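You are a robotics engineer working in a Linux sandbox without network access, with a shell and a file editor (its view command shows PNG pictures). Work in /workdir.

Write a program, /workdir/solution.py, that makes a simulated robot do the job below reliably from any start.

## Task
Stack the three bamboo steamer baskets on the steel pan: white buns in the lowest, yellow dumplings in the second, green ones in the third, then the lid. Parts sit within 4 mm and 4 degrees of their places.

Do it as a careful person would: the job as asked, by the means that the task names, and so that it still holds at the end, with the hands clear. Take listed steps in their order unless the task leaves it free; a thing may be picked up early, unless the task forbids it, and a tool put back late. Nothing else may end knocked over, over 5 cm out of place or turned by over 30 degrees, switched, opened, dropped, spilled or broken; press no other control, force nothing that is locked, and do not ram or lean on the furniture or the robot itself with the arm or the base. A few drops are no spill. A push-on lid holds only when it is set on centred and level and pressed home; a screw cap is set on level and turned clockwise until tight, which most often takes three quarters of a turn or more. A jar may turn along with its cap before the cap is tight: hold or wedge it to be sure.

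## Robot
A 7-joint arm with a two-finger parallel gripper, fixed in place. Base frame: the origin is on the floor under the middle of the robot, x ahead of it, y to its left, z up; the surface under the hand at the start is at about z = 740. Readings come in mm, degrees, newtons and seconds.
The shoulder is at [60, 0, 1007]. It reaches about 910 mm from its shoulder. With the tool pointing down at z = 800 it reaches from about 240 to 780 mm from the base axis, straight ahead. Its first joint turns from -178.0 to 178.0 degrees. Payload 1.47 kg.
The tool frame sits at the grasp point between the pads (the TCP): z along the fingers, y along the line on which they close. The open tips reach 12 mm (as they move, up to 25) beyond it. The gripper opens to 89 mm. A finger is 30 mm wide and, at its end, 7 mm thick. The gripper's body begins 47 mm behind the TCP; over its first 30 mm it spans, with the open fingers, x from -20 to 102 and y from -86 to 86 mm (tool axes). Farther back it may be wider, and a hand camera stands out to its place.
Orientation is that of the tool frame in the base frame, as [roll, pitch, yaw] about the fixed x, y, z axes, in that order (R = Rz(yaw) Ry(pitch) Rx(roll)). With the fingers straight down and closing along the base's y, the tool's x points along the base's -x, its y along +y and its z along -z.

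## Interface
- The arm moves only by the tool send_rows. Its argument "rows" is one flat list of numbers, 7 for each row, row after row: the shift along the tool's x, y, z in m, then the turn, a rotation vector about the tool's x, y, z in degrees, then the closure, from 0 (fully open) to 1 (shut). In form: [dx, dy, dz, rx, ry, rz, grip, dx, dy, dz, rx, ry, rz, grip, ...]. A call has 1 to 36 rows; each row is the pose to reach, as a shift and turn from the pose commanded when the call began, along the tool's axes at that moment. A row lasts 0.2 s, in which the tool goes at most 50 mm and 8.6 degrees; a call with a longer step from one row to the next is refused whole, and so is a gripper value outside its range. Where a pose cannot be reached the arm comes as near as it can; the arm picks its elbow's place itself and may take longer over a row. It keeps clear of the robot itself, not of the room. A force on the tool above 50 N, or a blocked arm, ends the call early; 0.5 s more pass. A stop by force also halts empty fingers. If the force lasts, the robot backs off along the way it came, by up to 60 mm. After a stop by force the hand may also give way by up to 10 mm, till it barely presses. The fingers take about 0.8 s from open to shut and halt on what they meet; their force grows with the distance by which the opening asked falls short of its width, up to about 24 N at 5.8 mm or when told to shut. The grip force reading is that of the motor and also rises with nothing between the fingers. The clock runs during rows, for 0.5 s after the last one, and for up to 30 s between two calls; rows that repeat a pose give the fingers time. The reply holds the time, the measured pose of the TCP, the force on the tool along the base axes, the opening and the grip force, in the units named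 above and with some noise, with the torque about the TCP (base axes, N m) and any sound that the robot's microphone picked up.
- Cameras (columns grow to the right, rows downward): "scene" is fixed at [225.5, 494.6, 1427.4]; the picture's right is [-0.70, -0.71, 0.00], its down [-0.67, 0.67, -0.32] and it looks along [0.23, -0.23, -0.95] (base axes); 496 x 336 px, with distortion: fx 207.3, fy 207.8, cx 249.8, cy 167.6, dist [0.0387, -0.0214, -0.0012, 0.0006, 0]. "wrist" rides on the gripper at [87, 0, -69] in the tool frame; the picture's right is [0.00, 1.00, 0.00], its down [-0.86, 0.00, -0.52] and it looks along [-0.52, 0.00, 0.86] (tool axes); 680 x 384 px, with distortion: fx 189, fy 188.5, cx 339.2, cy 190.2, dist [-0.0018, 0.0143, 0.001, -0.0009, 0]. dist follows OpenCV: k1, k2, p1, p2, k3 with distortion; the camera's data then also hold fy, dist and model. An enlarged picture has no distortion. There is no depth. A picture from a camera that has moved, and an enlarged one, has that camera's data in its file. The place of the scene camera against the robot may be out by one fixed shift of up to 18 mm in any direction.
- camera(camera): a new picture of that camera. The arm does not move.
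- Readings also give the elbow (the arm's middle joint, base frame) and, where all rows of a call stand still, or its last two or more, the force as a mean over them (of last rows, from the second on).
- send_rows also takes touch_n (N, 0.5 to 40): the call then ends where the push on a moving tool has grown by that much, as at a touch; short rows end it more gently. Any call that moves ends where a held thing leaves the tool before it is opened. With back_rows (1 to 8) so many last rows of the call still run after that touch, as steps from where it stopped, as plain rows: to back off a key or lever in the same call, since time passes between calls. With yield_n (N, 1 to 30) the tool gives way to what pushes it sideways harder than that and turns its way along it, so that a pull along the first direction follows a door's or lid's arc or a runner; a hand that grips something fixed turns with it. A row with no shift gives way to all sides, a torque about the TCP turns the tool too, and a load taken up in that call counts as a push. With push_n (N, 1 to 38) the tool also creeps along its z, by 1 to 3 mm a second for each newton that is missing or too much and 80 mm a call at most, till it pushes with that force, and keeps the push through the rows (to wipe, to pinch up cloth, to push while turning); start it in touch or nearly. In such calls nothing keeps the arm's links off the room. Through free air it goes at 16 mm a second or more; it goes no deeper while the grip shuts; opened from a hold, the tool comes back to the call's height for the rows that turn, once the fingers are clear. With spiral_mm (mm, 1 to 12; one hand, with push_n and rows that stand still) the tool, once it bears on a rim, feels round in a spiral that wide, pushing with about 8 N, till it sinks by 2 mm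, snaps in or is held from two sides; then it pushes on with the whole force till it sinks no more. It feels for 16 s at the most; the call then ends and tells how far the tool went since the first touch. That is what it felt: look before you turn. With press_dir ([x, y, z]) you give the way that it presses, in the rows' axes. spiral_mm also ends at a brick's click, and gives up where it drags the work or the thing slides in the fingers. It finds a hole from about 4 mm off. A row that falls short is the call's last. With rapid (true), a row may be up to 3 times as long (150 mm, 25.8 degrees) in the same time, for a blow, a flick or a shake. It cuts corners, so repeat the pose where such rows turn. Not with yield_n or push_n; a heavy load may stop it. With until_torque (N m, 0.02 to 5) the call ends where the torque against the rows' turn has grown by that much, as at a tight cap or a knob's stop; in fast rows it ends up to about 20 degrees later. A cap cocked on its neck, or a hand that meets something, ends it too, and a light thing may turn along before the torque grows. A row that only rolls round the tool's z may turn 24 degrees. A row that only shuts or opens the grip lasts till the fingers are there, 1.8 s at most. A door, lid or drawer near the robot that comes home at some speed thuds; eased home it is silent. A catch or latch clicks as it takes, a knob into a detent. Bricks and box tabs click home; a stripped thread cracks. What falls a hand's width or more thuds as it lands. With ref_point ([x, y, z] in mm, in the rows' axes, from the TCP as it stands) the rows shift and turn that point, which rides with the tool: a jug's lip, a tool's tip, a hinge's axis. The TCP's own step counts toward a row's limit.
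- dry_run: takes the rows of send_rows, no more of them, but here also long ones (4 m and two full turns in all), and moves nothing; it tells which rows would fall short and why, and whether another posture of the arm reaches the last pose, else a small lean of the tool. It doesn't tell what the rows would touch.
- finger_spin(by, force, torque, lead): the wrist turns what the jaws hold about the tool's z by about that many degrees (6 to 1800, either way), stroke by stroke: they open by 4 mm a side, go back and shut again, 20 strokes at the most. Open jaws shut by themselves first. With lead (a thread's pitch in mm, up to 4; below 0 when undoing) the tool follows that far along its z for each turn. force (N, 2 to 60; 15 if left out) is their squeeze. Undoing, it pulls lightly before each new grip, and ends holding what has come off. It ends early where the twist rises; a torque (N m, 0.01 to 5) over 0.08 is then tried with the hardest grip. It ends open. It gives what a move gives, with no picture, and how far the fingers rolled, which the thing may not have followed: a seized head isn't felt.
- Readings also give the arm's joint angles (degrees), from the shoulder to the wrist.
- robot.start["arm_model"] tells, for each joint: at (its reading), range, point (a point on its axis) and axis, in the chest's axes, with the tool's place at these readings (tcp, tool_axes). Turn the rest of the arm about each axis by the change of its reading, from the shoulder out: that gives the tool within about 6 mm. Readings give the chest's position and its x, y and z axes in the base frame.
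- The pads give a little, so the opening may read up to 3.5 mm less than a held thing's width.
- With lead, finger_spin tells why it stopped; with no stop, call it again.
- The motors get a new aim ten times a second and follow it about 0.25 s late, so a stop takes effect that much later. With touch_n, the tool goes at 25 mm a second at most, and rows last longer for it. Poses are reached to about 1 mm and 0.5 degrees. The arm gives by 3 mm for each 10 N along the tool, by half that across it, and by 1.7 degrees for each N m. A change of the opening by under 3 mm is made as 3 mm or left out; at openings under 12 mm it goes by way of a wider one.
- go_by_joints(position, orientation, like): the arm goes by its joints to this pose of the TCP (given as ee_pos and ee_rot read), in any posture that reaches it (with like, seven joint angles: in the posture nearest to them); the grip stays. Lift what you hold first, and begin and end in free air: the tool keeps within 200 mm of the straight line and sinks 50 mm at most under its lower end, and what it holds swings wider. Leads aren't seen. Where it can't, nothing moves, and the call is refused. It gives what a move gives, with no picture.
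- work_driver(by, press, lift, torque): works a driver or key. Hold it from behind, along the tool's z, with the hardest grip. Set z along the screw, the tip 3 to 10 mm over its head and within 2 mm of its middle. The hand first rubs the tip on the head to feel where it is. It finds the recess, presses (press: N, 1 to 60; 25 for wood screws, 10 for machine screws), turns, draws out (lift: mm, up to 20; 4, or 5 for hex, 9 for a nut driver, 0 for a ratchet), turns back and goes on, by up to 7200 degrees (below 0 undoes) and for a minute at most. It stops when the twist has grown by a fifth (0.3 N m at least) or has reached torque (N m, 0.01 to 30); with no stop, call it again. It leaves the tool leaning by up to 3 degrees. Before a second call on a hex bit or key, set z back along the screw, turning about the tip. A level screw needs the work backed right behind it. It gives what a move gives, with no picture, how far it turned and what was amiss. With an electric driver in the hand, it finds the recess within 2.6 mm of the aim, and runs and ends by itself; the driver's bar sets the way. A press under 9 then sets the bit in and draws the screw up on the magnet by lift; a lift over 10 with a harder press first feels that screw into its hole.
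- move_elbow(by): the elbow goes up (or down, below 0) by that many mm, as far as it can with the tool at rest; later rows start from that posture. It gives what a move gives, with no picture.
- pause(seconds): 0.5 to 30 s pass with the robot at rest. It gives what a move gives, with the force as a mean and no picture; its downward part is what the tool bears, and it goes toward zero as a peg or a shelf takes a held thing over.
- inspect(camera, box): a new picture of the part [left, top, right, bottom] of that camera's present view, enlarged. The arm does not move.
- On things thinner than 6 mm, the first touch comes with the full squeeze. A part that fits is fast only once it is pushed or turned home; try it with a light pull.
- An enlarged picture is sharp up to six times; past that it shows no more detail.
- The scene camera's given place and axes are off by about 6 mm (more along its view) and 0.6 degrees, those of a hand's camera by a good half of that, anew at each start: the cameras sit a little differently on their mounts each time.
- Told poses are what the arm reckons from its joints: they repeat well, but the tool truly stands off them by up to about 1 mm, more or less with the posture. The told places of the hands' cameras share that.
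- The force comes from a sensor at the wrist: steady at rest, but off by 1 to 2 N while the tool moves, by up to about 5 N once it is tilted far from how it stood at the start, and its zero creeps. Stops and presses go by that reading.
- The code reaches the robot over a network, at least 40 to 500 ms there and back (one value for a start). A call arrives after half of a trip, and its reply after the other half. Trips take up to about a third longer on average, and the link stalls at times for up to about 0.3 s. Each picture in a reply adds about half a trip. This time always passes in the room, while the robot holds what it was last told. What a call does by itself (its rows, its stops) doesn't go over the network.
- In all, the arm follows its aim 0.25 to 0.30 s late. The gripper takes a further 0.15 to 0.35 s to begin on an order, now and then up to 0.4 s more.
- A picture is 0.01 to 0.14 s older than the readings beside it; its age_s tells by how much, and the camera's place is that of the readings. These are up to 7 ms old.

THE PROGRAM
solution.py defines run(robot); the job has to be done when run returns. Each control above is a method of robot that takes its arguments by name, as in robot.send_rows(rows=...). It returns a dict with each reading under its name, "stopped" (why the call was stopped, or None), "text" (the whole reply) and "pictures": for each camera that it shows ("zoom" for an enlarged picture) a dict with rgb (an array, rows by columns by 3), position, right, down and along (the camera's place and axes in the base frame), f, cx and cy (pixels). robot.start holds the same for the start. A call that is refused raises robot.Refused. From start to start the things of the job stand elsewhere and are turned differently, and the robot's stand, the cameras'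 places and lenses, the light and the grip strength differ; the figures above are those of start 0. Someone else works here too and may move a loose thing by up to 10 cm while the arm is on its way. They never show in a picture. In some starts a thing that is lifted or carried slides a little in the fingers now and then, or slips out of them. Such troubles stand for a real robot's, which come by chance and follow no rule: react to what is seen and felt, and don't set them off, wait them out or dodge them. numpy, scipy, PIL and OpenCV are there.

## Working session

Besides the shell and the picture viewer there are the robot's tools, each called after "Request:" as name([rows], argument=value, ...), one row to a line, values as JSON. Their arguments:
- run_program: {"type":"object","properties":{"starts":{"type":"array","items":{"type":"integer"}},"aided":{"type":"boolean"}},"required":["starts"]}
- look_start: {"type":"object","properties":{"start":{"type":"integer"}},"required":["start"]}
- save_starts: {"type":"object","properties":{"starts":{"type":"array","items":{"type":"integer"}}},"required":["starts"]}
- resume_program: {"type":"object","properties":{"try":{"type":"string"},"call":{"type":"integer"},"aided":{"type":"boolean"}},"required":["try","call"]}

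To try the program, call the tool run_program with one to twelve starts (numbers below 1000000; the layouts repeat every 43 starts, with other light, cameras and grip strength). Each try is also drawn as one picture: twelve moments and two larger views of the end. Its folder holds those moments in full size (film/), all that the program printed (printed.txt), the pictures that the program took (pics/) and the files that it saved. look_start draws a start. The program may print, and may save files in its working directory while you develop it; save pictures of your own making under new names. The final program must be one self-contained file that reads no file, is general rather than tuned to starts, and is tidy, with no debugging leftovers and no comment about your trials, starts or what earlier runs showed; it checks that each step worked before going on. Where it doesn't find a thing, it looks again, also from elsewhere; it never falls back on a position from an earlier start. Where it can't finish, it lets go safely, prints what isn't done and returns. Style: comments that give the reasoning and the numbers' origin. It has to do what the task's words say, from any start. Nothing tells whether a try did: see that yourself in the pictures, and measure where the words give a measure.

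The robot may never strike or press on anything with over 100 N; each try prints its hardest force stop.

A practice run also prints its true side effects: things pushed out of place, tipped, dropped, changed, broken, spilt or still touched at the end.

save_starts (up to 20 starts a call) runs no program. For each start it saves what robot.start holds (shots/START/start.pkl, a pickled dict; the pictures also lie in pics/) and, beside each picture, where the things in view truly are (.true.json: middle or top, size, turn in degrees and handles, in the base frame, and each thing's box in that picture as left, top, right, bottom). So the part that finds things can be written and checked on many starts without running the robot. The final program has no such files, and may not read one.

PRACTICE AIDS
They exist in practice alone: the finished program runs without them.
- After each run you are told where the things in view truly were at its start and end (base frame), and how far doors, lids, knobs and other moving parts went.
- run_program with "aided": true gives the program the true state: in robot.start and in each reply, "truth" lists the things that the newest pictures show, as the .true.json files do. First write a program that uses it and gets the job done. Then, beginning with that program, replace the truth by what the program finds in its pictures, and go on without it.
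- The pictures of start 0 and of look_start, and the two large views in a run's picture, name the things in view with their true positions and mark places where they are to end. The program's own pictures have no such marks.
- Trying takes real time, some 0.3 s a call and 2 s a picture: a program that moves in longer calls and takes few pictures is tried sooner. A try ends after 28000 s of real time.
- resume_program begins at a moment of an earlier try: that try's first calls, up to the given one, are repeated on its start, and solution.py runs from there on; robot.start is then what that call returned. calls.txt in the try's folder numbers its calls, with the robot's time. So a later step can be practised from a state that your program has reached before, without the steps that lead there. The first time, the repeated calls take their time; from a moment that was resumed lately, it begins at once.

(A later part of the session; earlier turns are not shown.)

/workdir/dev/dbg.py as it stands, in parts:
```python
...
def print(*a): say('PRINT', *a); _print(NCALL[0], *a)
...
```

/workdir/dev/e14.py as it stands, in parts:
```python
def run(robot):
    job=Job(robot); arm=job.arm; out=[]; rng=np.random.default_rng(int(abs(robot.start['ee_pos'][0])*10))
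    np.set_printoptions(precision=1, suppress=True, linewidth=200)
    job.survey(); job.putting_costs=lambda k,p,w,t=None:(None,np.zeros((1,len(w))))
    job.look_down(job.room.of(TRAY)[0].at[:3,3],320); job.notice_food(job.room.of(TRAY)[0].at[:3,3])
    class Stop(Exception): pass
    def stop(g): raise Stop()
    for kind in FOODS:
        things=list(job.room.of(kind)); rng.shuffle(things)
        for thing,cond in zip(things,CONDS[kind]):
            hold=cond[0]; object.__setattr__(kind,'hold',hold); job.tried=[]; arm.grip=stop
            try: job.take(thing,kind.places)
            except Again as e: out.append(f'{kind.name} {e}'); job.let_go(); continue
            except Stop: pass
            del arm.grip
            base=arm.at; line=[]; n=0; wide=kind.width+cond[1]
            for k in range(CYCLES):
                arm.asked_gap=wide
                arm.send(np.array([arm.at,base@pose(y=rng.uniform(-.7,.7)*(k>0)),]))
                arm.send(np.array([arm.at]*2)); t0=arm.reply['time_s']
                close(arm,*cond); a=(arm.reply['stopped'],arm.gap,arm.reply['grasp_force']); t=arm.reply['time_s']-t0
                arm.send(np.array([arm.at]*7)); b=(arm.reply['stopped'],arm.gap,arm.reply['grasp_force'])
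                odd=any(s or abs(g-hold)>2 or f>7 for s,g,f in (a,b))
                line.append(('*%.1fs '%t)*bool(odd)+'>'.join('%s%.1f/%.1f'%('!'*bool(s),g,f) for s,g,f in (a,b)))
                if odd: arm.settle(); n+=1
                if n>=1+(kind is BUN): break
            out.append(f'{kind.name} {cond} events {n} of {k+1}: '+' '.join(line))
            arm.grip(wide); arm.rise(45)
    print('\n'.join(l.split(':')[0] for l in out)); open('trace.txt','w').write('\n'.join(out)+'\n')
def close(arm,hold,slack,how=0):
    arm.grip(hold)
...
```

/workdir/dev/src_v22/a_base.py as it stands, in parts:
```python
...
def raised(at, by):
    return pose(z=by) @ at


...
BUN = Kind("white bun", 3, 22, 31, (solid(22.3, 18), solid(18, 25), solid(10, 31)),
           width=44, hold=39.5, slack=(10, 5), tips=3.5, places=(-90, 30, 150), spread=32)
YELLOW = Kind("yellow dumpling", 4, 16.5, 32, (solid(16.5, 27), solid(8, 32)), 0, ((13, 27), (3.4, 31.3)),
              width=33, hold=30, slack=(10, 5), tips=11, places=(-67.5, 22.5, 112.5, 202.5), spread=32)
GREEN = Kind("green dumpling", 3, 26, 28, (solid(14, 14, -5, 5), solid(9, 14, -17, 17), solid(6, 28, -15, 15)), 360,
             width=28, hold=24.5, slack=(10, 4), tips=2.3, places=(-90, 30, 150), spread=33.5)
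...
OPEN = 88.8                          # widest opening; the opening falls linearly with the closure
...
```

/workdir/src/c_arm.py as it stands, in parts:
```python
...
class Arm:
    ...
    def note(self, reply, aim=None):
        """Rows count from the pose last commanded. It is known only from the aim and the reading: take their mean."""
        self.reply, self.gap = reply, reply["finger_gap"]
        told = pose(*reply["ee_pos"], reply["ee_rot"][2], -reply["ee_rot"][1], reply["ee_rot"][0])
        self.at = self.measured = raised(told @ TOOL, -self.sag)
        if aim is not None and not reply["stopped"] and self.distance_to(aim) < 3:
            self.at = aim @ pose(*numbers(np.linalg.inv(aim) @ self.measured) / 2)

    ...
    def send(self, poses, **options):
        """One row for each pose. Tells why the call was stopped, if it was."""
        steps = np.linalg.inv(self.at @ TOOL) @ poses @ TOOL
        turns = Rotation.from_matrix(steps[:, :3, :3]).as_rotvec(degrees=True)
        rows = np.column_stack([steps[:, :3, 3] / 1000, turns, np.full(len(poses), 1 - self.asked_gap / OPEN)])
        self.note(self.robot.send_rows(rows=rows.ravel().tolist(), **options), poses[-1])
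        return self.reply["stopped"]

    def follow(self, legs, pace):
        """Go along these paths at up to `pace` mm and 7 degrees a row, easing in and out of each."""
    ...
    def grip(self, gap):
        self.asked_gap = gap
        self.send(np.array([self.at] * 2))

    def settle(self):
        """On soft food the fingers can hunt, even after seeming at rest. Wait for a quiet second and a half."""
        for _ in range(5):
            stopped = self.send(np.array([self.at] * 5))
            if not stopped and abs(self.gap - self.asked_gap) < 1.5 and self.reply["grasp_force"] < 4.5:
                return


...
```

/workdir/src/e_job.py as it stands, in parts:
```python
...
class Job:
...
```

```bash
cd /workdir && python3 - <<'EOF'
s=open('dev/e14.py').read()
s=s[:s.index('def close(')]+'''def close(arm,hold,slack,how=0,up=0):
    def R(*rs):
        r=arm.robot.send_rows(rows=[float(x) for rz,g in rs for x in (0,0,0,0,0,rz,1-g/OPEN)]); arm.note(r); arm.asked_gap=rs[-1][1]
    if how==0: arm.grip(hold)
    if how==1: R((0,hold),(0,hold+up))
    if how==2: R(*[(s*.7,hold) for s in (1,-1)*5],(0,hold))
CONDS={GREEN:((23.4,9,1,1.2),(22.4,9,1,1.7),(23.4,9,2)),YELLOW:((28.4,9,1,1.2),(29.4,9,1,1.0),(27.4,9,1,1.4),(28.4,9,2)),BUN:((38.4,9,1,1.2),(37.4,9,1,1.4),(38.4,9,2))}; CYCLES=14
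'''
s=s.replace("('*%.1fs '%t)*bool(odd)+","'*'*bool(odd)+'%.1fs,'%t+").replace("abs(g-hold)>2 ","abs(g-hold)>2.4 ")
open('dev/e14.py','w').write(s)
EOF
cat src/a_base.py src/b_vision.py src/c_arm.py src/d_plan.py src/e_job.py dev/e14.py > solution.py
```

```text
(no output)
```

Request:
run_program(starts=[4,9], aided=true)

```text
start 4: the program ran to its end; ended at 1015 s after 471 calls; force stops 0; side effects: ds mai0 broken; ds jiao1 broken; ds jiao2 broken; picture: runs/035_start4/film.png
truly, at the start (base frame, mm): steel steamer pan middle [454.0, 489.0, 767.0], turned -7.0 degrees; bamboo basket middle [442.0, 237.0, 768.0], turned -41.0 degrees; pork bun middle [294.0, 728.0, 759.0], turned -63.0 degrees; pork bun middle [368.0, 629.0, 759.0], turned -51.0 degrees; pork bun middle [296.0, 653.0, 759.0], turned -39.0 degrees; bamboo basket middle [596.0, 357.0, 768.0], turned -23.0 degrees; open dumpling middle [229.0, 681.0, 760.0], turned -63.0 degrees; open dumpling middle [303.0, 581.0, 760.0], turned -51.0 degrees; open dumpling middle [176.0, 643.0, 760.0], turned -39.0 degrees; open dumpling middle [237.0, 609.0, 760.0], turned -27.0 degrees; bamboo basket middle [689.0, 177.0, 768.0], turned 64.0 degrees; crescent dumpling middle [238.0, 541.0, 758.0], turned -63.0 degrees; crescent dumpling middle [132.0, 587.0, 758.0], turned -51.0 degrees; crescent dumpling middle [180.0, 516.0, 758.0], turned -39.0 degrees; woven steamer lid middle [310.0, 367.0, 766.0], turned 139.0 degrees; blue dim sum tray middle [246.0, 616.0, 746.0], turned -53.0 degrees
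truly, at the end (base frame, mm): steel steamer pan middle [454.0, 489.0, 767.0], turned -7.0 degrees; bamboo basket middle [442.0, 237.0, 768.0], turned -41.0 degrees; pork bun middle [294.0, 731.0, 759.0], turned -65.0 degrees; pork bun middle [368.0, 628.0, 759.0], turned -51.0 degrees; pork bun middle [297.0, 653.0, 759.0], turned -40.0 degrees; bamboo basket middle [596.0, 357.0, 768.0], turned -23.0 degrees; open dumpling middle [230.0, 680.0, 760.0], turned -58.0 degrees; open dumpling middle [304.0, 581.0, 760.0], turned -49.0 degrees; open dumpling middle [177.0, 643.0, 760.0], turned -43.0 degrees; open dumpling middle [238.0, 608.0, 760.0], turned -27.0 degrees; bamboo basket middle [689.0, 177.0, 768.0], turned 64.0 degrees; crescent dumpling middle [239.0, 542.0, 758.0], turned -61.0 degrees; crescent dumpling middle [134.0, 587.0, 758.0], turned -48.0 degrees; crescent dumpling middle [181.0, 517.0, 758.0], turned -37.0 degrees; woven steamer lid middle [310.0, 367.0, 766.0], turned 139.0 degrees; blue dim sum tray middle [246.0, 616.0, 746.0], turned -53.0 degrees
white bun (38.4, 9, 1, 1.2) events 2 of 2
white bun (37.4, 9, 1, 1.4) events 0 of 14
white bun (38.4, 9, 2) events 2 of 6
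yellow dumpling (28.4, 9, 1, 1.2) events 0 of 14
yellow dumpling (29.4, 9, 1, 1.0) events 0 of 14
yellow dumpling (27.4, 9, 1, 1.4) events 1 of 4
yellow dumpling (28.4, 9, 2) events 1 of 2
green dumpling (23.4, 9, 1, 1.2) events 0 of 14
green dumpling (22.4, 9, 1, 1.7) events 0 of 14
green dumpling (23.4, 9, 2) events 1 of 7

start 9: the program ran to its end; ended at 566 s after 286 calls; force stops 0; side effects: ds mai1 broken; ds mai2 broken; ds jiao1 broken; ds jiao2 broken; picture: runs/035_start9/film.png
truly, at the start (base frame, mm): steel steamer pan middle [419.0, 454.0, 767.0], turned -7.0 degrees; bamboo basket middle [425.0, 188.0, 768.0], turned -47.0 degrees; pork bun middle [243.0, 661.0, 759.0], turned -70.0 degrees; pork bun middle [305.0, 553.0, 759.0], turned -58.0 degrees; pork bun middle [237.0, 585.0, 759.0], turned -46.0 degrees; bamboo basket middle [563.0, 312.0, 768.0], turned -10.0 degrees; open dumpling middle [174.0, 621.0, 760.0], turned -70.0 degrees; open dumpling middle [236.0, 513.0, 760.0], turned -58.0 degrees; open dumpling middle [116.0, 590.0, 760.0], turned -46.0 degrees; open dumpling middle [173.0, 549.0, 760.0], turned -34.0 degrees; bamboo basket middle [644.0, 112.0, 768.0], turned 51.0 degrees; crescent dumpling middle [166.0, 481.0, 758.0], turned -70.0 degrees; crescent dumpling middle [66.0, 539.0, 758.0], turned -58.0 degrees; crescent dumpling middle [105.0, 463.0, 758.0], turned -46.0 degrees; woven steamer lid middle [289.0, 324.0, 766.0], turned 142.0 degrees; dim sum leaflet middle [598.0, 632.0, 873.0], turned -47.0 degrees
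truly, at the end (base frame, mm): steel steamer pan middle [419.0, 454.0, 767.0], turned -7.0 degrees; bamboo basket middle [425.0, 188.0, 768.0], turned -47.0 degrees; pork bun middle [242.0, 662.0, 759.0], turned -75.0 degrees; pork bun middle [305.0, 554.0, 759.0], turned -60.0 degrees; pork bun middle [235.0, 585.0, 759.0], turned -45.0 degrees; bamboo basket middle [563.0, 312.0, 768.0], turned -10.0 degrees; open dumpling middle [169.0, 591.0, 760.0], turned -70.0 degrees; open dumpling middle [234.0, 514.0, 760.0], turned -63.0 degrees; open dumpling middle [116.0, 590.0, 760.0], turned -46.0 degrees; open dumpling middle [171.0, 549.0, 760.0], turned -29.0 degrees; bamboo basket middle [644.0, 112.0, 768.0], turned 51.0 degrees; crescent dumpling middle [166.0, 482.0, 758.0], turned -70.0 degrees; crescent dumpling middle [66.0, 539.0, 758.0], turned -55.0 degrees; crescent dumpling middle [105.0, 463.0, 758.0], turned -46.0 degrees; woven steamer lid middle [289.0, 324.0, 766.0], turned 142.0 degrees; blue dim sum tray middle [183.0, 555.0, 746.0], turned -60.0 degrees
white bun (38.4, 9, 1, 1.2) events 2 of 8
white bun (37.4, 9, 1, 1.4) events 2 of 4
white bun (38.4, 9, 2) events 2 of 6
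yellow dumpling (28.4, 9, 1, 1.2) events 0 of 14
yellow dumpling it is no longer where it was
yellow dumpling (27.4, 9, 1, 1.4) events 1 of 1
yellow dumpling (28.4, 9, 2) events 1 of 3
green dumpling (23.4, 9, 1, 1.2) events 1 of 1
green dumpling (22.4, 9, 1, 1.7) events 1 of 1
green dumpling (23.4, 9, 2) events 1 of 7
```

```bash
cd /workdir; cut -c1-400 runs/035_start*/trace.txt | sort -s -k1,6
```

```text
green dumpling (22.4, 9, 1, 1.7) events 0 of 14: 1.8s,24.5/3.1>24.5/2.7 1.8s,24.5/3.0>24.5/2.6 2.1s,24.5/2.8>24.5/2.5 1.8s,23.8/3.5>23.8/3.6 2.0s,24.1/3.0>24.1/2.9 2.7s,24.5/0.5>24.5/0.6 1.8s,22.7/1.4>22.7/1.2 1.9s,23.0/1.1>23.0/1.2 1.8s,22.7/1.3>22.7/1.2 2.1s,23.0/0.7>23.0/0.5 1.8s,22.7/0.9>22.7/2.1 2.0s,23.0/1.0>23.0/1.0 1.8s,22.7/1.2>22.7/1.8 2.1s,23.0/0.9>23.0/1.2
green dumpling (22.4, 9, 1, 1.7) events 1 of 1: *2.4s,25.7/0.9>!24.0/0.0
green dumpling (23.4, 9, 1, 1.2) events 0 of 14: 1.8s,24.5/2.8>24.8/2.4 1.8s,24.5/2.8>24.5/2.0 2.6s,24.1/0.0>24.5/0.1 1.8s,23.8/0.5>23.8/0.0 1.9s,23.8/0.5>23.8/0.6 1.8s,23.8/0.5>23.8/0.4 1.9s,24.1/0.5>24.1/0.5 1.8s,24.1/0.0>24.1/0.0 1.9s,24.1/0.1>24.1/0.0 1.8s,23.0/0.4>23.0/0.3 1.9s,23.8/0.5>23.8/0.2 1.8s,23.8/0.7>23.8/0.1 1.8s,23.8/0.6>23.8/0.3 2.1s,24.1/0.4>24.1/0.6
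green dumpling (23.4, 9, 1, 1.2) events 1 of 1: *2.5s,26.4/0.6>24.8/0.9
green dumpling (23.4, 9, 2) events 1 of 7: 3.3s,24.8/2.5>24.8/2.5 3.2s,24.5/2.7>24.5/2.8 3.3s,24.5/3.1>24.5/2.2 3.2s,24.5/2.2>24.5/3.0 3.3s,24.5/3.0>24.5/3.2 3.2s,24.5/3.0>24.5/2.4 *2.6s,!33.1/0.0>24.5/3.1
green dumpling (23.4, 9, 2) events 1 of 7: 2.9s,24.8/2.4>24.8/3.0 3.0s,24.5/1.9>24.5/2.2 2.9s,24.5/2.8>24.5/3.1 2.9s,24.5/2.7>24.5/2.5 2.9s,24.5/2.8>24.5/2.9 2.9s,24.5/2.5>24.5/2.9 *2.2s,!23.6/0.2>23.6/0.1
white bun (37.4, 9, 1, 1.4) events 0 of 14: 1.8s,39.2/2.6>39.2/2.5 1.8s,39.2/3.0>39.2/2.5 1.8s,39.2/2.6>39.2/3.1 2.0s,39.2/2.7>39.2/2.4 2.1s,38.9/2.9>39.2/2.3 2.0s,39.2/3.2>39.2/2.7 1.9s,38.9/2.2>38.9/3.3 2.0s,38.9/2.7>38.9/2.8 1.8s,39.2/3.0>39.2/2.5 2.1s,38.9/2.9>38.9/2.7 2.0s,39.2/2.9>39.2/2.4 2.0s,39.2/2.7>38.9/2.7 2.1s,39.2/3.2>39.2/3.3 2.1s,39.2/2.9>39.2/2.7
white bun (37.4, 9, 1, 1.4) events 2 of 4: 2.3s,38.8/2.3>38.8/2.0 2.3s,39.6/0.9>39.6/1.2 *2.3s,40.0/0.4>40.8/0.0 *2.3s,!40.8/4.1>38.4/2.2
white bun (38.4, 9, 1, 1.2) events 2 of 2: *2.8s,!40.3/2.0>40.3/1.0 *2.5s,47.9/0.9>40.0/0.8
white bun (38.4, 9, 1, 1.2) events 2 of 8: 1.8s,39.3/2.1>39.3/2.2 2.5s,40.8/0.6>40.8/0.9 2.5s,40.5/1.0>40.5/0.6 1.6s,39.3/2.2>39.3/1.4 1.6s,38.8/1.7>38.8/1.4 *2.3s,41.1/3.3>!49.6/0.0 1.5s,38.8/1.7>39.3/1.5 *2.2s,40.8/1.2>!49.1/0.1
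white bun (38.4, 9, 2) events 2 of 6: 3.2s,39.6/1.3>39.6/1.7 3.3s,39.6/2.3>39.6/1.8 3.2s,39.2/1.9>39.2/2.0 *3.5s,!39.6/2.3>38.9/1.6 3.3s,38.9/1.0>39.2/1.3 *3.8s,!40.0/0.9>!48.2/0.0
white bun (38.4, 9, 2) events 2 of 6: 3.1s,39.6/1.9>39.6/2.1 2.9s,39.3/2.4>39.3/2.8 2.9s,37.6/4.3>37.6/3.8 2.9s,39.3/2.2>39.3/2.4 *2.2s,!39.6/2.7>39.3/1.2 *2.3s,!39.6/3.0>39.3/1.3
yellow dumpling (27.4, 9, 1, 1.4) events 1 of 4: 2.0s,28.4/2.5>28.8/2.4 1.8s,28.4/2.4>28.4/2.6 1.8s,28.4/2.8>28.4/2.4 *2.5s,30.2/4.3>29.2/1.1
yellow dumpling (27.4, 9, 1, 1.4) events 1 of 1: *2.5s,30.4/1.6>!28.7/0.1
yellow dumpling (28.4, 9, 1, 1.2) events 0 of 14: 2.0s,29.5/1.6>29.5/1.4 1.8s,29.2/1.9>29.2/2.2 1.8s,29.2/2.5>29.2/2.5 2.3s,29.5/1.2>29.5/2.3 2.1s,29.2/2.1>29.5/2.2 1.8s,29.2/2.0>29.2/2.2 2.5s,29.9/0.0>29.9/0.1 1.9s,28.4/0.7>28.4/1.2 1.9s,28.8/0.6>28.8/1.0 1.9s,29.2/0.4>29.2/1.0 2.5s,29.5/0.1>29.5/0.0 2.1s,29.2/0.9>29.2/0.2 1.9s,29.2/0.4>29.2/1.0 1.9s,28.4/0.7>28.8/1.3
yellow dumpling (28.4, 9, 1, 1.2) events 0 of 14: 2.5s,29.9/0.1>30.4/0.7 1.6s,28.7/0.7>28.7/1.0 2.4s,30.4/0.1>30.4/0.1 2.4s,30.4/0.1>30.4/0.1 1.5s,28.7/0.8>28.7/0.2 2.6s,30.4/0.0>30.4/0.0 2.5s,29.9/0.2>29.9/0.1 1.5s,29.2/0.5>29.2/0.6 1.8s,28.4/0.8>28.4/0.8 1.6s,28.7/1.0>28.7/0.8 1.5s,29.2/0.4>29.2/1.2 1.5s,28.4/1.0>28.4/0.7 1.5s,28.7/0.7>28.7/0.8 1.9s,28.7/0.3>28.7/0.7
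yellow dumpling (28.4, 9, 2) events 1 of 2: 3.3s,28.8/2.0>28.8/2.3 *2.6s,!29.2/2.3>29.2/1.7
yellow dumpling (28.4, 9, 2) events 1 of 3: 2.9s,29.2/1.9>29.2/2.6 2.9s,29.2/2.1>29.2/2.0 *2.1s,!28.7/0.4>28.7/0.6
yellow dumpling (29.4, 9, 1, 1.0) events 0 of 14: 2.0s,29.9/1.1>29.9/1.3 1.9s,29.5/1.4>29.5/1.2 1.9s,29.9/1.1>29.9/1.3 2.0s,29.5/1.4>29.5/1.3 1.8s,29.9/1.1>29.9/1.8 1.8s,29.5/1.2>29.5/1.8 1.9s,29.9/1.9>29.9/1.0 1.8s,29.5/1.9>29.5/1.4 2.1s,29.9/1.0>29.9/0.6 1.9s,29.5/1.0>29.5/1.5 1.9s,29.9/1.1>29.9/0.6 1.8s,29.5/1.8>29.5/1.7 2.0s,29.9/1.3>29.9/1.3 1.8s,29.5/1.7>29.5/2.1
yellow dumpling it is no longer where it was
```

```bash
cd /workdir && python3 - <<'EOF'
s=open('dev/e14.py').read()
s=s[:s.index('CONDS=')]+'''    if how>=3: R((0,up))
    if how==4: R((0,up+8))
    if how>=3: arm.t0=arm.reply['time_s']; arm.grip(hold)
CONDS={GREEN:((25.4,9,3,28.4),(24.4,9,3,28.4),(24.4,9,4,28.4)),YELLOW:((30.4,9,3,33.4),(29.4,9,3,33.4),(29.4,9,3,32.4),(29.4,9,4,33.4)),BUN:((40.4,9,3,43.4),(39.4,9,3,43.4),(39.4,9,4,43.4))}; CYCLES=14
'''
s=s.replace("t=arm.reply['time_s']-t0","t=arm.reply['time_s']-getattr(arm,'t0',t0)")
open('dev/e14.py','w').write(s)
EOF
cat src/a_base.py src/b_vision.py src/c_arm.py src/d_plan.py src/e_job.py dev/e14.py > solution.py
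```

```text
(no output)
```

Request:
run_program(starts=[4,9], aided=true)

```text
start 4: the program ran to its end; ended at 710 s after 335 calls; force stops 0; side effects: ds jiao0 broken; picture: runs/036_start4/film.png
truly, at the start (base frame, mm): steel steamer pan middle [454.0, 489.0, 767.0], turned -7.0 degrees; bamboo basket middle [442.0, 237.0, 768.0], turned -41.0 degrees; pork bun middle [294.0, 728.0, 759.0], turned -63.0 degrees; pork bun middle [368.0, 629.0, 759.0], turned -51.0 degrees; pork bun middle [296.0, 653.0, 759.0], turned -39.0 degrees; bamboo basket middle [596.0, 357.0, 768.0], turned -23.0 degrees; open dumpling middle [229.0, 681.0, 760.0], turned -63.0 degrees; open dumpling middle [303.0, 581.0, 760.0], turned -51.0 degrees; open dumpling middle [176.0, 643.0, 760.0], turned -39.0 degrees; open dumpling middle [237.0, 609.0, 760.0], turned -27.0 degrees; bamboo basket middle [689.0, 177.0, 768.0], turned 64.0 degrees; crescent dumpling middle [238.0, 541.0, 758.0], turned -63.0 degrees; crescent dumpling middle [132.0, 587.0, 758.0], turned -51.0 degrees; crescent dumpling middle [180.0, 516.0, 758.0], turned -39.0 degrees; woven steamer lid middle [310.0, 367.0, 766.0], turned 139.0 degrees; blue dim sum tray middle [246.0, 616.0, 746.0], turned -53.0 degrees
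truly, at the end (base frame, mm): steel steamer pan middle [454.0, 489.0, 767.0], turned -7.0 degrees; bamboo basket middle [442.0, 237.0, 768.0], turned -41.0 degrees; pork bun middle [295.0, 731.0, 759.0], turned -68.0 degrees; pork bun middle [368.0, 630.0, 759.0], turned -53.0 degrees; pork bun middle [297.0, 654.0, 759.0], turned -44.0 degrees; bamboo basket middle [596.0, 357.0, 768.0], turned -23.0 degrees; open dumpling middle [230.0, 680.0, 760.0], turned -63.0 degrees; open dumpling middle [304.0, 581.0, 760.0], turned -49.0 degrees; open dumpling middle [177.0, 643.0, 760.0], turned -41.0 degrees; open dumpling middle [238.0, 609.0, 760.0], turned -28.0 degrees; bamboo basket middle [689.0, 177.0, 768.0], turned 64.0 degrees; crescent dumpling middle [240.0, 542.0, 758.0], turned -63.0 degrees; crescent dumpling middle [132.0, 587.0, 758.0], turned -51.0 degrees; crescent dumpling middle [180.0, 516.0, 758.0], turned -37.0 degrees; woven steamer lid middle [310.0, 367.0, 766.0], turned 139.0 degrees; blue dim sum tray middle [246.0, 616.0, 746.0], turned -53.0 degrees
white bun (40.4, 9, 3, 43.4) events 2 of 7
white bun (39.4, 9, 3, 43.4) events 1 of 14
white bun (39.4, 9, 4, 43.4) events 2 of 3
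yellow dumpling (30.4, 9, 3, 33.4) events 1 of 1
yellow dumpling (29.4, 9, 3, 33.4) events 1 of 1
yellow dumpling (29.4, 9, 3, 32.4) events 1 of 3
yellow dumpling (29.4, 9, 4, 33.4) events 1 of 1
green dumpling (25.4, 9, 3, 28.4) events 1 of 2
green dumpling (24.4, 9, 3, 28.4) events 1 of 1
green dumpling (24.4, 9, 4, 28.4) events 1 of 9

start 9: the program ran to its end; ended at 643 s after 362 calls; force stops 0; side effects: ds mai1 broken; ds mai2 broken; ds jiao1 broken; picture: runs/036_start9/film.png
truly, at the start (base frame, mm): steel steamer pan middle [419.0, 454.0, 767.0], turned -7.0 degrees; bamboo basket middle [425.0, 188.0, 768.0], turned -47.0 degrees; pork bun middle [243.0, 661.0, 759.0], turned -70.0 degrees; pork bun middle [305.0, 553.0, 759.0], turned -58.0 degrees; pork bun middle [237.0, 585.0, 759.0], turned -46.0 degrees; bamboo basket middle [563.0, 312.0, 768.0], turned -10.0 degrees; open dumpling middle [174.0, 621.0, 760.0], turned -70.0 degrees; open dumpling middle [236.0, 513.0, 760.0], turned -58.0 degrees; open dumpling middle [116.0, 590.0, 760.0], turned -46.0 degrees; open dumpling middle [173.0, 549.0, 760.0], turned -34.0 degrees; bamboo basket middle [644.0, 112.0, 768.0], turned 51.0 degrees; crescent dumpling middle [166.0, 481.0, 758.0], turned -70.0 degrees; crescent dumpling middle [66.0, 539.0, 758.0], turned -58.0 degrees; crescent dumpling middle [105.0, 463.0, 758.0], turned -46.0 degrees; woven steamer lid middle [289.0, 324.0, 766.0], turned 142.0 degrees; dim sum leaflet middle [598.0, 632.0, 873.0], turned -47.0 degrees
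truly, at the end (base frame, mm): steel steamer pan middle [419.0, 454.0, 767.0], turned -7.0 degrees; bamboo basket middle [425.0, 188.0, 768.0], turned -47.0 degrees; pork bun middle [242.0, 660.0, 759.0], turned -70.0 degrees; pork bun middle [305.0, 553.0, 759.0], turned -58.0 degrees; pork bun middle [236.0, 586.0, 759.0], turned -47.0 degrees; bamboo basket middle [563.0, 312.0, 768.0], turned -10.0 degrees; open dumpling middle [173.0, 622.0, 760.0], turned -73.0 degrees; open dumpling middle [234.0, 513.0, 760.0], turned -58.0 degrees; open dumpling middle [115.0, 589.0, 760.0], turned -46.0 degrees; open dumpling middle [171.0, 549.0, 760.0], turned -28.0 degrees; bamboo basket middle [644.0, 112.0, 768.0], turned 51.0 degrees; crescent dumpling middle [167.0, 481.0, 758.0], turned -67.0 degrees; crescent dumpling middle [65.0, 539.0, 758.0], turned -57.0 degrees; crescent dumpling middle [105.0, 463.0, 758.0], turned -46.0 degrees; woven steamer lid middle [289.0, 324.0, 766.0], turned 142.0 degrees; blue dim sum tray middle [183.0, 555.0, 746.0], turned -60.0 degrees
white bun (40.4, 9, 3, 43.4) events 2 of 3
white bun (39.4, 9, 3, 43.4) events 2 of 2
white bun (39.4, 9, 4, 43.4) events 2 of 6
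yellow dumpling (30.4, 9, 3, 33.4) events 1 of 1
yellow dumpling (29.4, 9, 3, 33.4) events 1 of 1
yellow dumpling (29.4, 9, 3, 32.4) events 1 of 2
yellow dumpling (29.4, 9, 4, 33.4) events 0 of 14
green dumpling (25.4, 9, 3, 28.4) events 0 of 14
green dumpling (24.4, 9, 3, 28.4) events 1 of 1
green dumpling (24.4, 9, 4, 28.4) events 1 of 2
```

```bash
cd /workdir; cut -c1-400 runs/036_start*/trace.txt | sort -s -k1,6
```

```text
green dumpling (24.4, 9, 3, 28.4) events 1 of 1: *2.5s,!24.5/0.1>24.8/0.3
green dumpling (24.4, 9, 3, 28.4) events 1 of 1: *2.1s,!24.8/0.0>25.2/0.1
green dumpling (24.4, 9, 4, 28.4) events 1 of 9: 2.6s,25.2/2.3>25.2/1.8 2.6s,25.2/1.9>25.2/2.1 2.4s,25.2/1.7>25.2/1.4 1.9s,25.2/1.9>25.2/1.8 2.6s,25.2/1.6>25.2/2.1 2.5s,25.2/2.0>25.2/1.9 2.8s,25.2/2.0>25.2/1.5 1.9s,24.8/1.9>24.8/1.4 *2.9s,!22.0/19.4>24.8/1.4
green dumpling (24.4, 9, 4, 28.4) events 1 of 2: 1.5s,25.2/2.2>25.2/2.4 *2.3s,!24.0/0.1>24.0/0.1
green dumpling (25.4, 9, 3, 28.4) events 1 of 2: 2.0s,24.8/0.0>25.9/1.3 *2.1s,29.2/0.2>!25.9/0.4
green dumpling (25.4, 9, 3, 28.4) events 0 of 14: 1.7s,25.7/2.0>25.7/1.7 1.6s,25.2/1.7>25.2/1.7 1.1s,25.7/1.4>25.7/1.8 1.1s,26.0/1.4>26.0/0.9 1.1s,25.2/2.6>25.2/1.5 1.1s,25.2/1.6>25.2/1.6 1.1s,25.2/1.8>25.2/1.7 1.7s,25.7/1.1>25.7/1.9 1.6s,25.2/1.5>25.2/1.4 1.7s,25.7/1.1>25.7/1.0 1.1s,25.2/2.3>25.2/1.5 1.6s,25.2/1.4>25.2/1.3 1.7s,25.2/2.0>25.2/1.8 1.1s,25.2/2.0>25.2/1.4
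white bun (39.4, 9, 3, 43.4) events 1 of 14: 1.9s,39.6/2.0>39.6/2.2 1.9s,39.6/2.4>39.6/2.3 1.6s,39.6/2.8>39.6/2.4 1.8s,39.6/3.0>39.6/2.5 2.1s,40.3/2.1>40.3/2.4 1.8s,40.0/2.4>40.0/1.4 1.9s,40.0/1.7>40.0/2.4 1.6s,40.0/2.2>40.0/2.2 1.9s,39.6/2.3>39.6/2.0 1.9s,39.6/2.4>39.6/2.2 2.0s,39.6/2.1>39.6/2.0 1.9s,40.3/1.9>40.3/1.6 1.9s,40.0/1.6>40.0/1.9 *2.4s,!49.7/0.1>40.0/1.7
white bun (39.4, 9, 3, 43.4) events 2 of 2: *2.2s,!40.0/0.7>40.0/1.1 *2.1s,!40.5/0.7>40.5/1.1
white bun (39.4, 9, 4, 43.4) events 2 of 3: *2.5s,!40.3/1.1>40.3/2.0 1.8s,40.3/1.7>40.3/2.1 *2.4s,40.3/1.5>!40.3/3.1
white bun (39.4, 9, 4, 43.4) events 2 of 6: 1.5s,40.5/2.2>40.5/1.5 1.5s,40.0/1.8>40.0/2.1 *2.2s,!40.8/1.4>40.5/0.6 1.5s,39.6/1.9>39.3/2.0 1.8s,39.3/2.2>39.3/1.9 *2.2s,!40.5/1.0>40.5/0.9
white bun (40.4, 9, 3, 43.4) events 2 of 7: 1.4s,40.7/1.9>40.7/1.0 1.8s,41.0/0.8>41.0/1.3 1.4s,41.0/2.2>40.7/0.5 1.4s,41.0/1.1>41.0/0.8 *1.4s,41.0/8.3>!40.7/0.7 1.4s,41.0/1.6>41.0/0.8 *1.9s,49.0/0.1>40.7/0.9
white bun (40.4, 9, 3, 43.4) events 2 of 3: *1.1s,39.3/15.2>!40.5/0.5 1.6s,40.5/0.8>40.5/0.6 *1.7s,42.8/0.6>!41.1/0.6
yellow dumpling (29.4, 9, 3, 32.4) events 1 of 3: 1.7s,29.9/1.3>29.9/1.2 2.0s,29.5/1.4>29.5/1.5 *2.6s,!29.9/2.1>29.5/1.1
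yellow dumpling (29.4, 9, 3, 32.4) events 1 of 2: 1.1s,29.6/2.8>29.6/1.8 *2.0s,!29.9/0.5>29.9/0.6
yellow dumpling (29.4, 9, 3, 33.4) events 1 of 1: *2.4s,!29.5/0.0>29.9/0.7
yellow dumpling (29.4, 9, 3, 33.4) events 1 of 1: *2.2s,!29.2/0.0>29.6/0.5
yellow dumpling (29.4, 9, 4, 33.4) events 1 of 1: *2.9s,!29.9/1.8>29.5/1.4
yellow dumpling (29.4, 9, 4, 33.4) events 0 of 14: 1.7s,29.6/2.2>29.6/2.2 1.5s,29.9/1.9>29.9/1.6 1.8s,28.4/3.2>28.4/2.8 1.9s,29.2/2.2>29.2/2.0 1.6s,29.6/1.7>29.6/2.0 1.7s,29.2/2.8>29.2/1.8 1.5s,29.6/1.2>29.6/1.7 1.7s,28.7/2.8>28.7/1.9 1.7s,29.2/2.0>29.2/2.2 1.7s,29.6/1.2>29.6/2.2 1.5s,28.7/2.3>28.7/1.8 1.7s,29.2/2.0>29.2/1.5 1.7s,29.2/1.8>29.2/1.4 1.7s,29.6/1.1>29.6/1.4
yellow dumpling (30.4, 9, 3, 33.4) events 1 of 1: *1.5s,31.0/5.7>!31.0/0.1
yellow dumpling (30.4, 9, 3, 33.4) events 1 of 1: *1.6s,28.1/0.0>!30.4/0.1
```

```bash
cd /workdir && cat > dev/e15.py <<'EOF'

def run(robot):
    job=Job(robot); arm=job.arm; out=[]
    def R(*rs,**k):
        t0=arm.reply['time_s']; r=robot.send_rows(rows=[float(x) for dz,rz,g in rs for x in (0,0,dz/1000,0,0,rz,1-g/OPEN)],**k); arm.note(r); arm.asked_gap=rs[-1][2]
        return '%.1fs:%s%.1f'%(r['time_s']-t0,'!'*bool(r['stopped']),r['finger_gap'])
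    h=24.4
    for d in (1.2,2.2):
      for mode in ('turn','shift','tiny'):
        for n in (1,2,3,4,5):
            line=[]
            for i in range(5):
                R((0,0,37))
                gs=[h]*n+[h+d]*(8-n)
                rows=[((0,.7*(-1)**k,g) if mode=='turn' else (1.0*(-1)**k,0,g) if mode=='shift' else (0,.1*(-1)**k,g)) for k,g in enumerate(gs)]
                rows[-1]=(0,0,h+d)
                line.append(R(*rows))
            out.append(f'd {d} {mode} n {n}: '+' '.join(line))
    print('\n'.join(out))
EOF
cat src/a_base.py src/b_vision.py src/c_arm.py src/d_plan.py src/e_job.py dev/e15.py > solution.py
```

```text
(no output)
```

Request:
run_program(starts=[5], aided=true)

```text
start 5: the program ran to its end; ended at 521 s after 300 calls; force stops 0; side effects: none; picture: runs/037_start5/film.png
truly, at the start (base frame, mm): steel steamer pan middle [419.0, 383.0, 767.0], turned -7.0 degrees; bamboo basket middle [422.0, 139.0, 768.0], turned -45.0 degrees; pork bun middle [216.0, 635.0, 759.0], turned -53.0 degrees; pork bun middle [307.0, 551.0, 759.0], turned -41.0 degrees; pork bun middle [232.0, 562.0, 759.0], turned -29.0 degrees; bamboo basket middle [556.0, 252.0, 768.0], turned -20.0 degrees; open dumpling middle [162.0, 576.0, 760.0], turned -53.0 degrees; open dumpling middle [253.0, 492.0, 760.0], turned -41.0 degrees; open dumpling middle [116.0, 530.0, 760.0], turned -29.0 degrees; open dumpling middle [182.0, 507.0, 760.0], turned -17.0 degrees; bamboo basket middle [625.0, 29.0, 768.0], turned 135.0 degrees; crescent dumpling middle [196.0, 441.0, 758.0], turned -53.0 degrees; crescent dumpling middle [83.0, 466.0, 758.0], turned -41.0 degrees; crescent dumpling middle [143.0, 405.0, 758.0], turned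 -29.0 degrees; woven steamer lid middle [259.0, 292.0, 766.0], turned 136.0 degrees; red gift box right inner wall middle [-11.0, 626.0, 741.0], turned to 0.0 degrees (shut 90.0, open 0.0)
truly, at the end (base frame, mm): steel steamer pan middle [419.0, 383.0, 767.0], turned -7.0 degrees; bamboo basket middle [422.0, 139.0, 768.0], turned -45.0 degrees; pork bun middle [216.0, 635.0, 759.0], turned -53.0 degrees; pork bun middle [307.0, 551.0, 759.0], turned -41.0 degrees; pork bun middle [232.0, 562.0, 759.0], turned -29.0 degrees; bamboo basket middle [556.0, 252.0, 768.0], turned -20.0 degrees; open dumpling middle [162.0, 576.0, 760.0], turned -53.0 degrees; open dumpling middle [253.0, 492.0, 760.0], turned -41.0 degrees; open dumpling middle [116.0, 530.0, 760.0], turned -29.0 degrees; open dumpling middle [182.0, 507.0, 760.0], turned -17.0 degrees; bamboo basket middle [625.0, 29.0, 768.0], turned 135.0 degrees; crescent dumpling middle [196.0, 441.0, 758.0], turned -53.0 degrees; crescent dumpling middle [83.0, 466.0, 758.0], turned -41.0 degrees; crescent dumpling middle [143.0, 405.0, 758.0], turned -29.0 degrees; woven steamer lid middle [259.0, 292.0, 766.0], turned 136.0 degrees; red gift box right inner wall middle [-11.0, 626.0, 741.0], turned to 0.0 degrees (shut 90.0, open 0.0)
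truly, parts that move: red gift box right inner wall turns from 90 (shut) to 0 (open) degrees: 0 at the start, 0 to 0 on the way, 0 at the end
d 1.2 turn n 1: 2.2s:25.2 2.2s:25.2 2.2s:25.2 2.2s:25.2 2.2s:25.2
d 1.2 turn n 2: 2.2s:26.1 2.2s:25.2 2.2s:26.1 2.2s:25.2 2.2s:25.5
d 1.2 turn n 3: 2.2s:24.9 2.2s:24.9 2.2s:24.9 2.2s:24.9 2.2s:24.9
d 1.2 turn n 4: 2.2s:24.9 2.2s:24.9 2.2s:24.9 2.2s:24.9 2.2s:24.9
d 1.2 turn n 5: 2.2s:24.9 2.2s:24.9 2.2s:24.9 2.2s:24.9 2.2s:24.9
d 1.2 shift n 1: 2.2s:26.1 2.2s:26.1 2.2s:26.1 2.2s:26.1 2.2s:26.1
d 1.2 shift n 2: 2.2s:25.5 2.2s:25.5 2.2s:25.2 2.2s:25.5 2.2s:25.2
d 1.2 shift n 3: 2.2s:24.4 2.2s:24.4 2.2s:24.4 2.2s:24.4 2.2s:24.4
d 1.2 shift n 4: 2.2s:24.4 2.3s:24.4 2.3s:24.4 2.2s:24.4 2.2s:24.4
d 1.2 shift n 5: 2.2s:24.4 2.2s:24.4 2.2s:24.4 2.2s:24.4 2.2s:24.4
d 1.2 tiny n 1: 2.2s:25.2 2.2s:25.5 2.2s:25.5 2.3s:25.5 2.1s:25.5
d 1.2 tiny n 2: 2.2s:26.1 2.2s:26.1 2.2s:26.1 2.2s:25.5 2.2s:25.5
d 1.2 tiny n 3: 2.2s:24.4 2.2s:24.4 2.2s:24.4 2.2s:24.4 2.2s:24.4
d 1.2 tiny n 4: 2.2s:24.4 2.2s:24.4 2.2s:24.4 2.2s:24.4 2.2s:24.4
d 1.2 tiny n 5: 2.2s:24.4 2.2s:24.4 2.2s:24.4 2.2s:24.4 2.1s:24.4
d 2.2 turn n 1: 2.3s:26.4 2.2s:26.4 2.2s:26.4 2.2s:26.4 2.2s:26.4
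d 2.2 turn n 2: 2.2s:26.4 2.2s:26.7 2.2s:27.5 2.1s:26.7 2.3s:26.4
d 2.2 turn n 3: 2.2s:27.5 2.2s:27.5 2.7s:27.5 2.2s:27.5 2.8s:27.5
d 2.2 turn n 4: 2.7s:27.5 2.2s:27.5 2.8s:27.5 2.7s:27.5 2.7s:27.5
d 2.2 turn n 5: 2.2s:27.5 2.3s:27.5 2.1s:27.5 2.3s:27.5 2.2s:27.5
d 2.2 shift n 1: 2.2s:26.7 2.2s:26.7 2.2s:26.7 2.2s:26.7 2.2s:26.7
d 2.2 shift n 2: 2.2s:26.4 2.2s:26.4 2.2s:26.4 2.2s:26.7 2.2s:27.3
d 2.2 shift n 3: 2.2s:26.7 2.2s:26.7 2.2s:26.4 2.2s:27.5 2.2s:27.5
d 2.2 shift n 4: 2.2s:27.5 2.3s:27.5 2.7s:27.5 2.7s:27.5 2.7s:27.5
d 2.2 shift n 5: 2.2s:27.5 2.8s:27.5 2.7s:27.5 2.7s:27.5 2.8s:27.5
d 2.2 tiny n 1: 2.2s:26.7 2.2s:26.7 2.2s:26.7 2.2s:26.7 2.2s:26.7
d 2.2 tiny n 2: 2.8s:28.1 2.2s:26.4 2.2s:26.7 2.2s:24.9 2.2s:26.4
d 2.2 tiny n 3: 2.2s:27.3 2.2s:27.3 2.2s:27.3 2.2s:27.3 2.2s:27.3
d 2.2 tiny n 4: 2.1s:27.3 2.3s:27.3 2.2s:27.3 2.2s:27.3 2.2s:27.3
d 2.2 tiny n 5: 2.2s:27.3 2.2s:27.3 2.8s:27.3 2.3s:27.3 2.3s:27.3
```

```bash
cd /workdir && python3 - <<'EOF'
s=open('dev/e14.py').read()
s=s[:s.index('    if how>=3: R((0,up))')]+'''    if how==5: R(*[(.1*(-1)**k,hold+up*(k>=3)) for k in range(6)],(0,hold+up))
    if how==6:
        at=arm.at; R((0,up)); R((0,up+5)); arm.follow([arm.line(raised(at,20))],10); R((0,hold)); g=arm.gap; arm.asked_gap=hold+1
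        f0=np.array(arm.reply['force']); arm.t0=arm.reply['time_s']; arm.follow([arm.line(raised(at,8)),arm.line(at)],3); arm.note_='g%.1f f%s'%(g,np.array(arm.reply['force'])-f0)
CONDS={GREEN:((24.4,9,5,1.5),(24.4,9,6,28.4),(26.8,9,0)),YELLOW:((29.4,9,5,1.3),(29.4,9,5,1.3),(30.4,9,6,33.4),(31.8,9,0)),BUN:((39.4,9,5,1.4),(40.4,9,6,43.4),(41.8,9,0))}; CYCLES=12
'''
s=s.replace("""if odd: arm.settle(); n+=1""","""if cond[2]==6: line.append(arm.note_)
                if k in (0,5):
                    def near(): return min([t for t in robot.camera(camera='wrist')['truth'] if t['name'].split()[-1] in ('bun','dumpling')],key=lambda t:np.linalg.norm(np.array(t['centre'])[:2]-base[:2,3]))
                    at=arm.at; u0=near()
                    try: arm.follow([arm.line(raised(at,10))],6); arm.send(np.array([arm.at]*20)); u=near(); line.append('[up %s tilt %s>%s]'%(np.array(u['centre'])-u0['centre'],u0['tilt'],u['tilt'])); arm.follow([arm.line(at)],6)
                    except Again: line.append('STOP')
                if odd: arm.settle(); n+=1""").replace("abs(g-hold)>2.4 ","abs(g-hold)>2.0 ")
s=s.replace("arm.follow([arm.line(raised(at,8)),arm.line(at)],3)","arm.follow([arm.line(at)],3)")
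open('dev/e14.py','w').write(s)
EOF
cat src/a_base.py src/b_vision.py src/c_arm.py src/d_plan.py src/e_job.py dev/e14.py > solution.py
```

```text
(no output)
```

Request:
run_program(starts=[4,9], aided=true)

```text
start 4: the program ran to its end; ended at 1639 s after 770 calls; force stops 0; side effects: none; picture: runs/038_start4/film.png
truly, at the start (base frame, mm): steel steamer pan middle [454.0, 489.0, 767.0], turned -7.0 degrees; bamboo basket middle [442.0, 237.0, 768.0], turned -41.0 degrees; pork bun middle [294.0, 728.0, 759.0], turned -63.0 degrees; pork bun middle [368.0, 629.0, 759.0], turned -51.0 degrees; pork bun middle [296.0, 653.0, 759.0], turned -39.0 degrees; bamboo basket middle [596.0, 357.0, 768.0], turned -23.0 degrees; open dumpling middle [229.0, 681.0, 760.0], turned -63.0 degrees; open dumpling middle [303.0, 581.0, 760.0], turned -51.0 degrees; open dumpling middle [176.0, 643.0, 760.0], turned -39.0 degrees; open dumpling middle [237.0, 609.0, 760.0], turned -27.0 degrees; bamboo basket middle [689.0, 177.0, 768.0], turned 64.0 degrees; crescent dumpling middle [238.0, 541.0, 758.0], turned -63.0 degrees; crescent dumpling middle [132.0, 587.0, 758.0], turned -51.0 degrees; crescent dumpling middle [180.0, 516.0, 758.0], turned -39.0 degrees; woven steamer lid middle [310.0, 367.0, 766.0], turned 139.0 degrees; blue dim sum tray middle [246.0, 616.0, 746.0], turned -53.0 degrees
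truly, at the end (base frame, mm): steel steamer pan middle [454.0, 489.0, 767.0], turned -7.0 degrees; bamboo basket middle [442.0, 237.0, 768.0], turned -41.0 degrees; pork bun middle [294.0, 742.0, 759.0], turned -61.0 degrees; pork bun middle [368.0, 630.0, 759.0], turned -53.0 degrees; pork bun middle [298.0, 656.0, 759.0], turned -45.0 degrees; bamboo basket middle [596.0, 357.0, 768.0], turned -23.0 degrees; open dumpling middle [231.0, 681.0, 760.0], turned -59.0 degrees; open dumpling middle [304.0, 583.0, 760.0], turned -49.0 degrees; open dumpling middle [180.0, 647.0, 759.0], turned -43.0 degrees; open dumpling middle [239.0, 610.0, 760.0], turned -28.0 degrees; bamboo basket middle [689.0, 177.0, 768.0], turned 64.0 degrees; crescent dumpling middle [239.0, 543.0, 758.0], turned -61.0 degrees; crescent dumpling middle [133.0, 589.0, 758.0], turned -49.0 degrees; crescent dumpling middle [178.0, 520.0, 758.0], turned -36.0 degrees; woven steamer lid middle [310.0, 367.0, 766.0], turned 139.0 degrees; blue dim sum tray middle [247.0, 618.0, 746.0], turned -54.0 degrees
white bun (39.4, 9, 5, 1.4) events 1 of 12
white bun (40.4, 9, 6, 43.4) events 0 of 12
white bun (41.8, 9, 0) events 2 of 4
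yellow dumpling (29.4, 9, 5, 1.3) events 1 of 7
yellow dumpling (29.4, 9, 5, 1.3) events 0 of 12
yellow dumpling (30.4, 9, 6, 33.4) events 0 of 12
yellow dumpling (31.8, 9, 0) events 0 of 12
green dumpling (24.4, 9, 5, 1.5) events 0 of 12
green dumpling (24.4, 9, 6, 28.4) events 0 of 12
green dumpling (26.8, 9, 0) events 0 of 12

start 9: the program ran to its end; ended at 1249 s after 689 calls; force stops 0; side effects: ds mai0 broken; picture: runs/038_start9/film.png
truly, at the start (base frame, mm): steel steamer pan middle [419.0, 454.0, 767.0], turned -7.0 degrees; bamboo basket middle [425.0, 188.0, 768.0], turned -47.0 degrees; pork bun middle [243.0, 661.0, 759.0], turned -70.0 degrees; pork bun middle [305.0, 553.0, 759.0], turned -58.0 degrees; pork bun middle [237.0, 585.0, 759.0], turned -46.0 degrees; bamboo basket middle [563.0, 312.0, 768.0], turned -10.0 degrees; open dumpling middle [174.0, 621.0, 760.0], turned -70.0 degrees; open dumpling middle [236.0, 513.0, 760.0], turned -58.0 degrees; open dumpling middle [116.0, 590.0, 760.0], turned -46.0 degrees; open dumpling middle [173.0, 549.0, 760.0], turned -34.0 degrees; bamboo basket middle [644.0, 112.0, 768.0], turned 51.0 degrees; crescent dumpling middle [166.0, 481.0, 758.0], turned -70.0 degrees; crescent dumpling middle [66.0, 539.0, 758.0], turned -58.0 degrees; crescent dumpling middle [105.0, 463.0, 758.0], turned -46.0 degrees; woven steamer lid middle [289.0, 324.0, 766.0], turned 142.0 degrees; dim sum leaflet middle [598.0, 632.0, 873.0], turned -47.0 degrees
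truly, at the end (base frame, mm): steel steamer pan middle [419.0, 454.0, 767.0], turned -7.0 degrees; bamboo basket middle [425.0, 188.0, 768.0], turned -47.0 degrees; pork bun middle [241.0, 661.0, 759.0], turned -74.0 degrees; pork bun middle [307.0, 554.0, 759.0], turned -60.0 degrees; pork bun middle [235.0, 587.0, 759.0], turned -46.0 degrees; bamboo basket middle [563.0, 312.0, 768.0], turned -10.0 degrees; open dumpling middle [177.0, 621.0, 755.0], turned -73.0 degrees; open dumpling middle [234.0, 514.0, 760.0], turned -64.0 degrees; open dumpling middle [115.0, 590.0, 760.0], turned -44.0 degrees; open dumpling middle [173.0, 549.0, 760.0], turned -31.0 degrees; bamboo basket middle [644.0, 112.0, 768.0], turned 51.0 degrees; crescent dumpling middle [166.0, 483.0, 758.0], turned -68.0 degrees; crescent dumpling middle [64.0, 538.0, 758.0], turned -55.0 degrees; crescent dumpling middle [107.0, 463.0, 758.0], turned -44.0 degrees; woven steamer lid middle [289.0, 324.0, 766.0], turned 142.0 degrees; blue dim sum tray middle [183.0, 555.0, 746.0], turned -60.0 degrees
white bun (39.4, 9, 5, 1.4) events 2 of 9
white bun (40.4, 9, 6, 43.4) events 0 of 12
white bun (41.8, 9, 0) events 2 of 5
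yellow dumpling (29.4, 9, 5, 1.3) events 1 of 7
yellow dumpling (29.4, 9, 5, 1.3) events 1 of 12
yellow dumpling (30.4, 9, 6, 33.4) events 0 of 12
yellow dumpling (31.8, 9, 0) events 0 of 12
green dumpling (24.4, 9, 5, 1.5) events 0 of 12
green dumpling (24.4, 9, 6, 28.4) events 1 of 3
green dumpling (26.8, 9, 0) events 0 of 12
```

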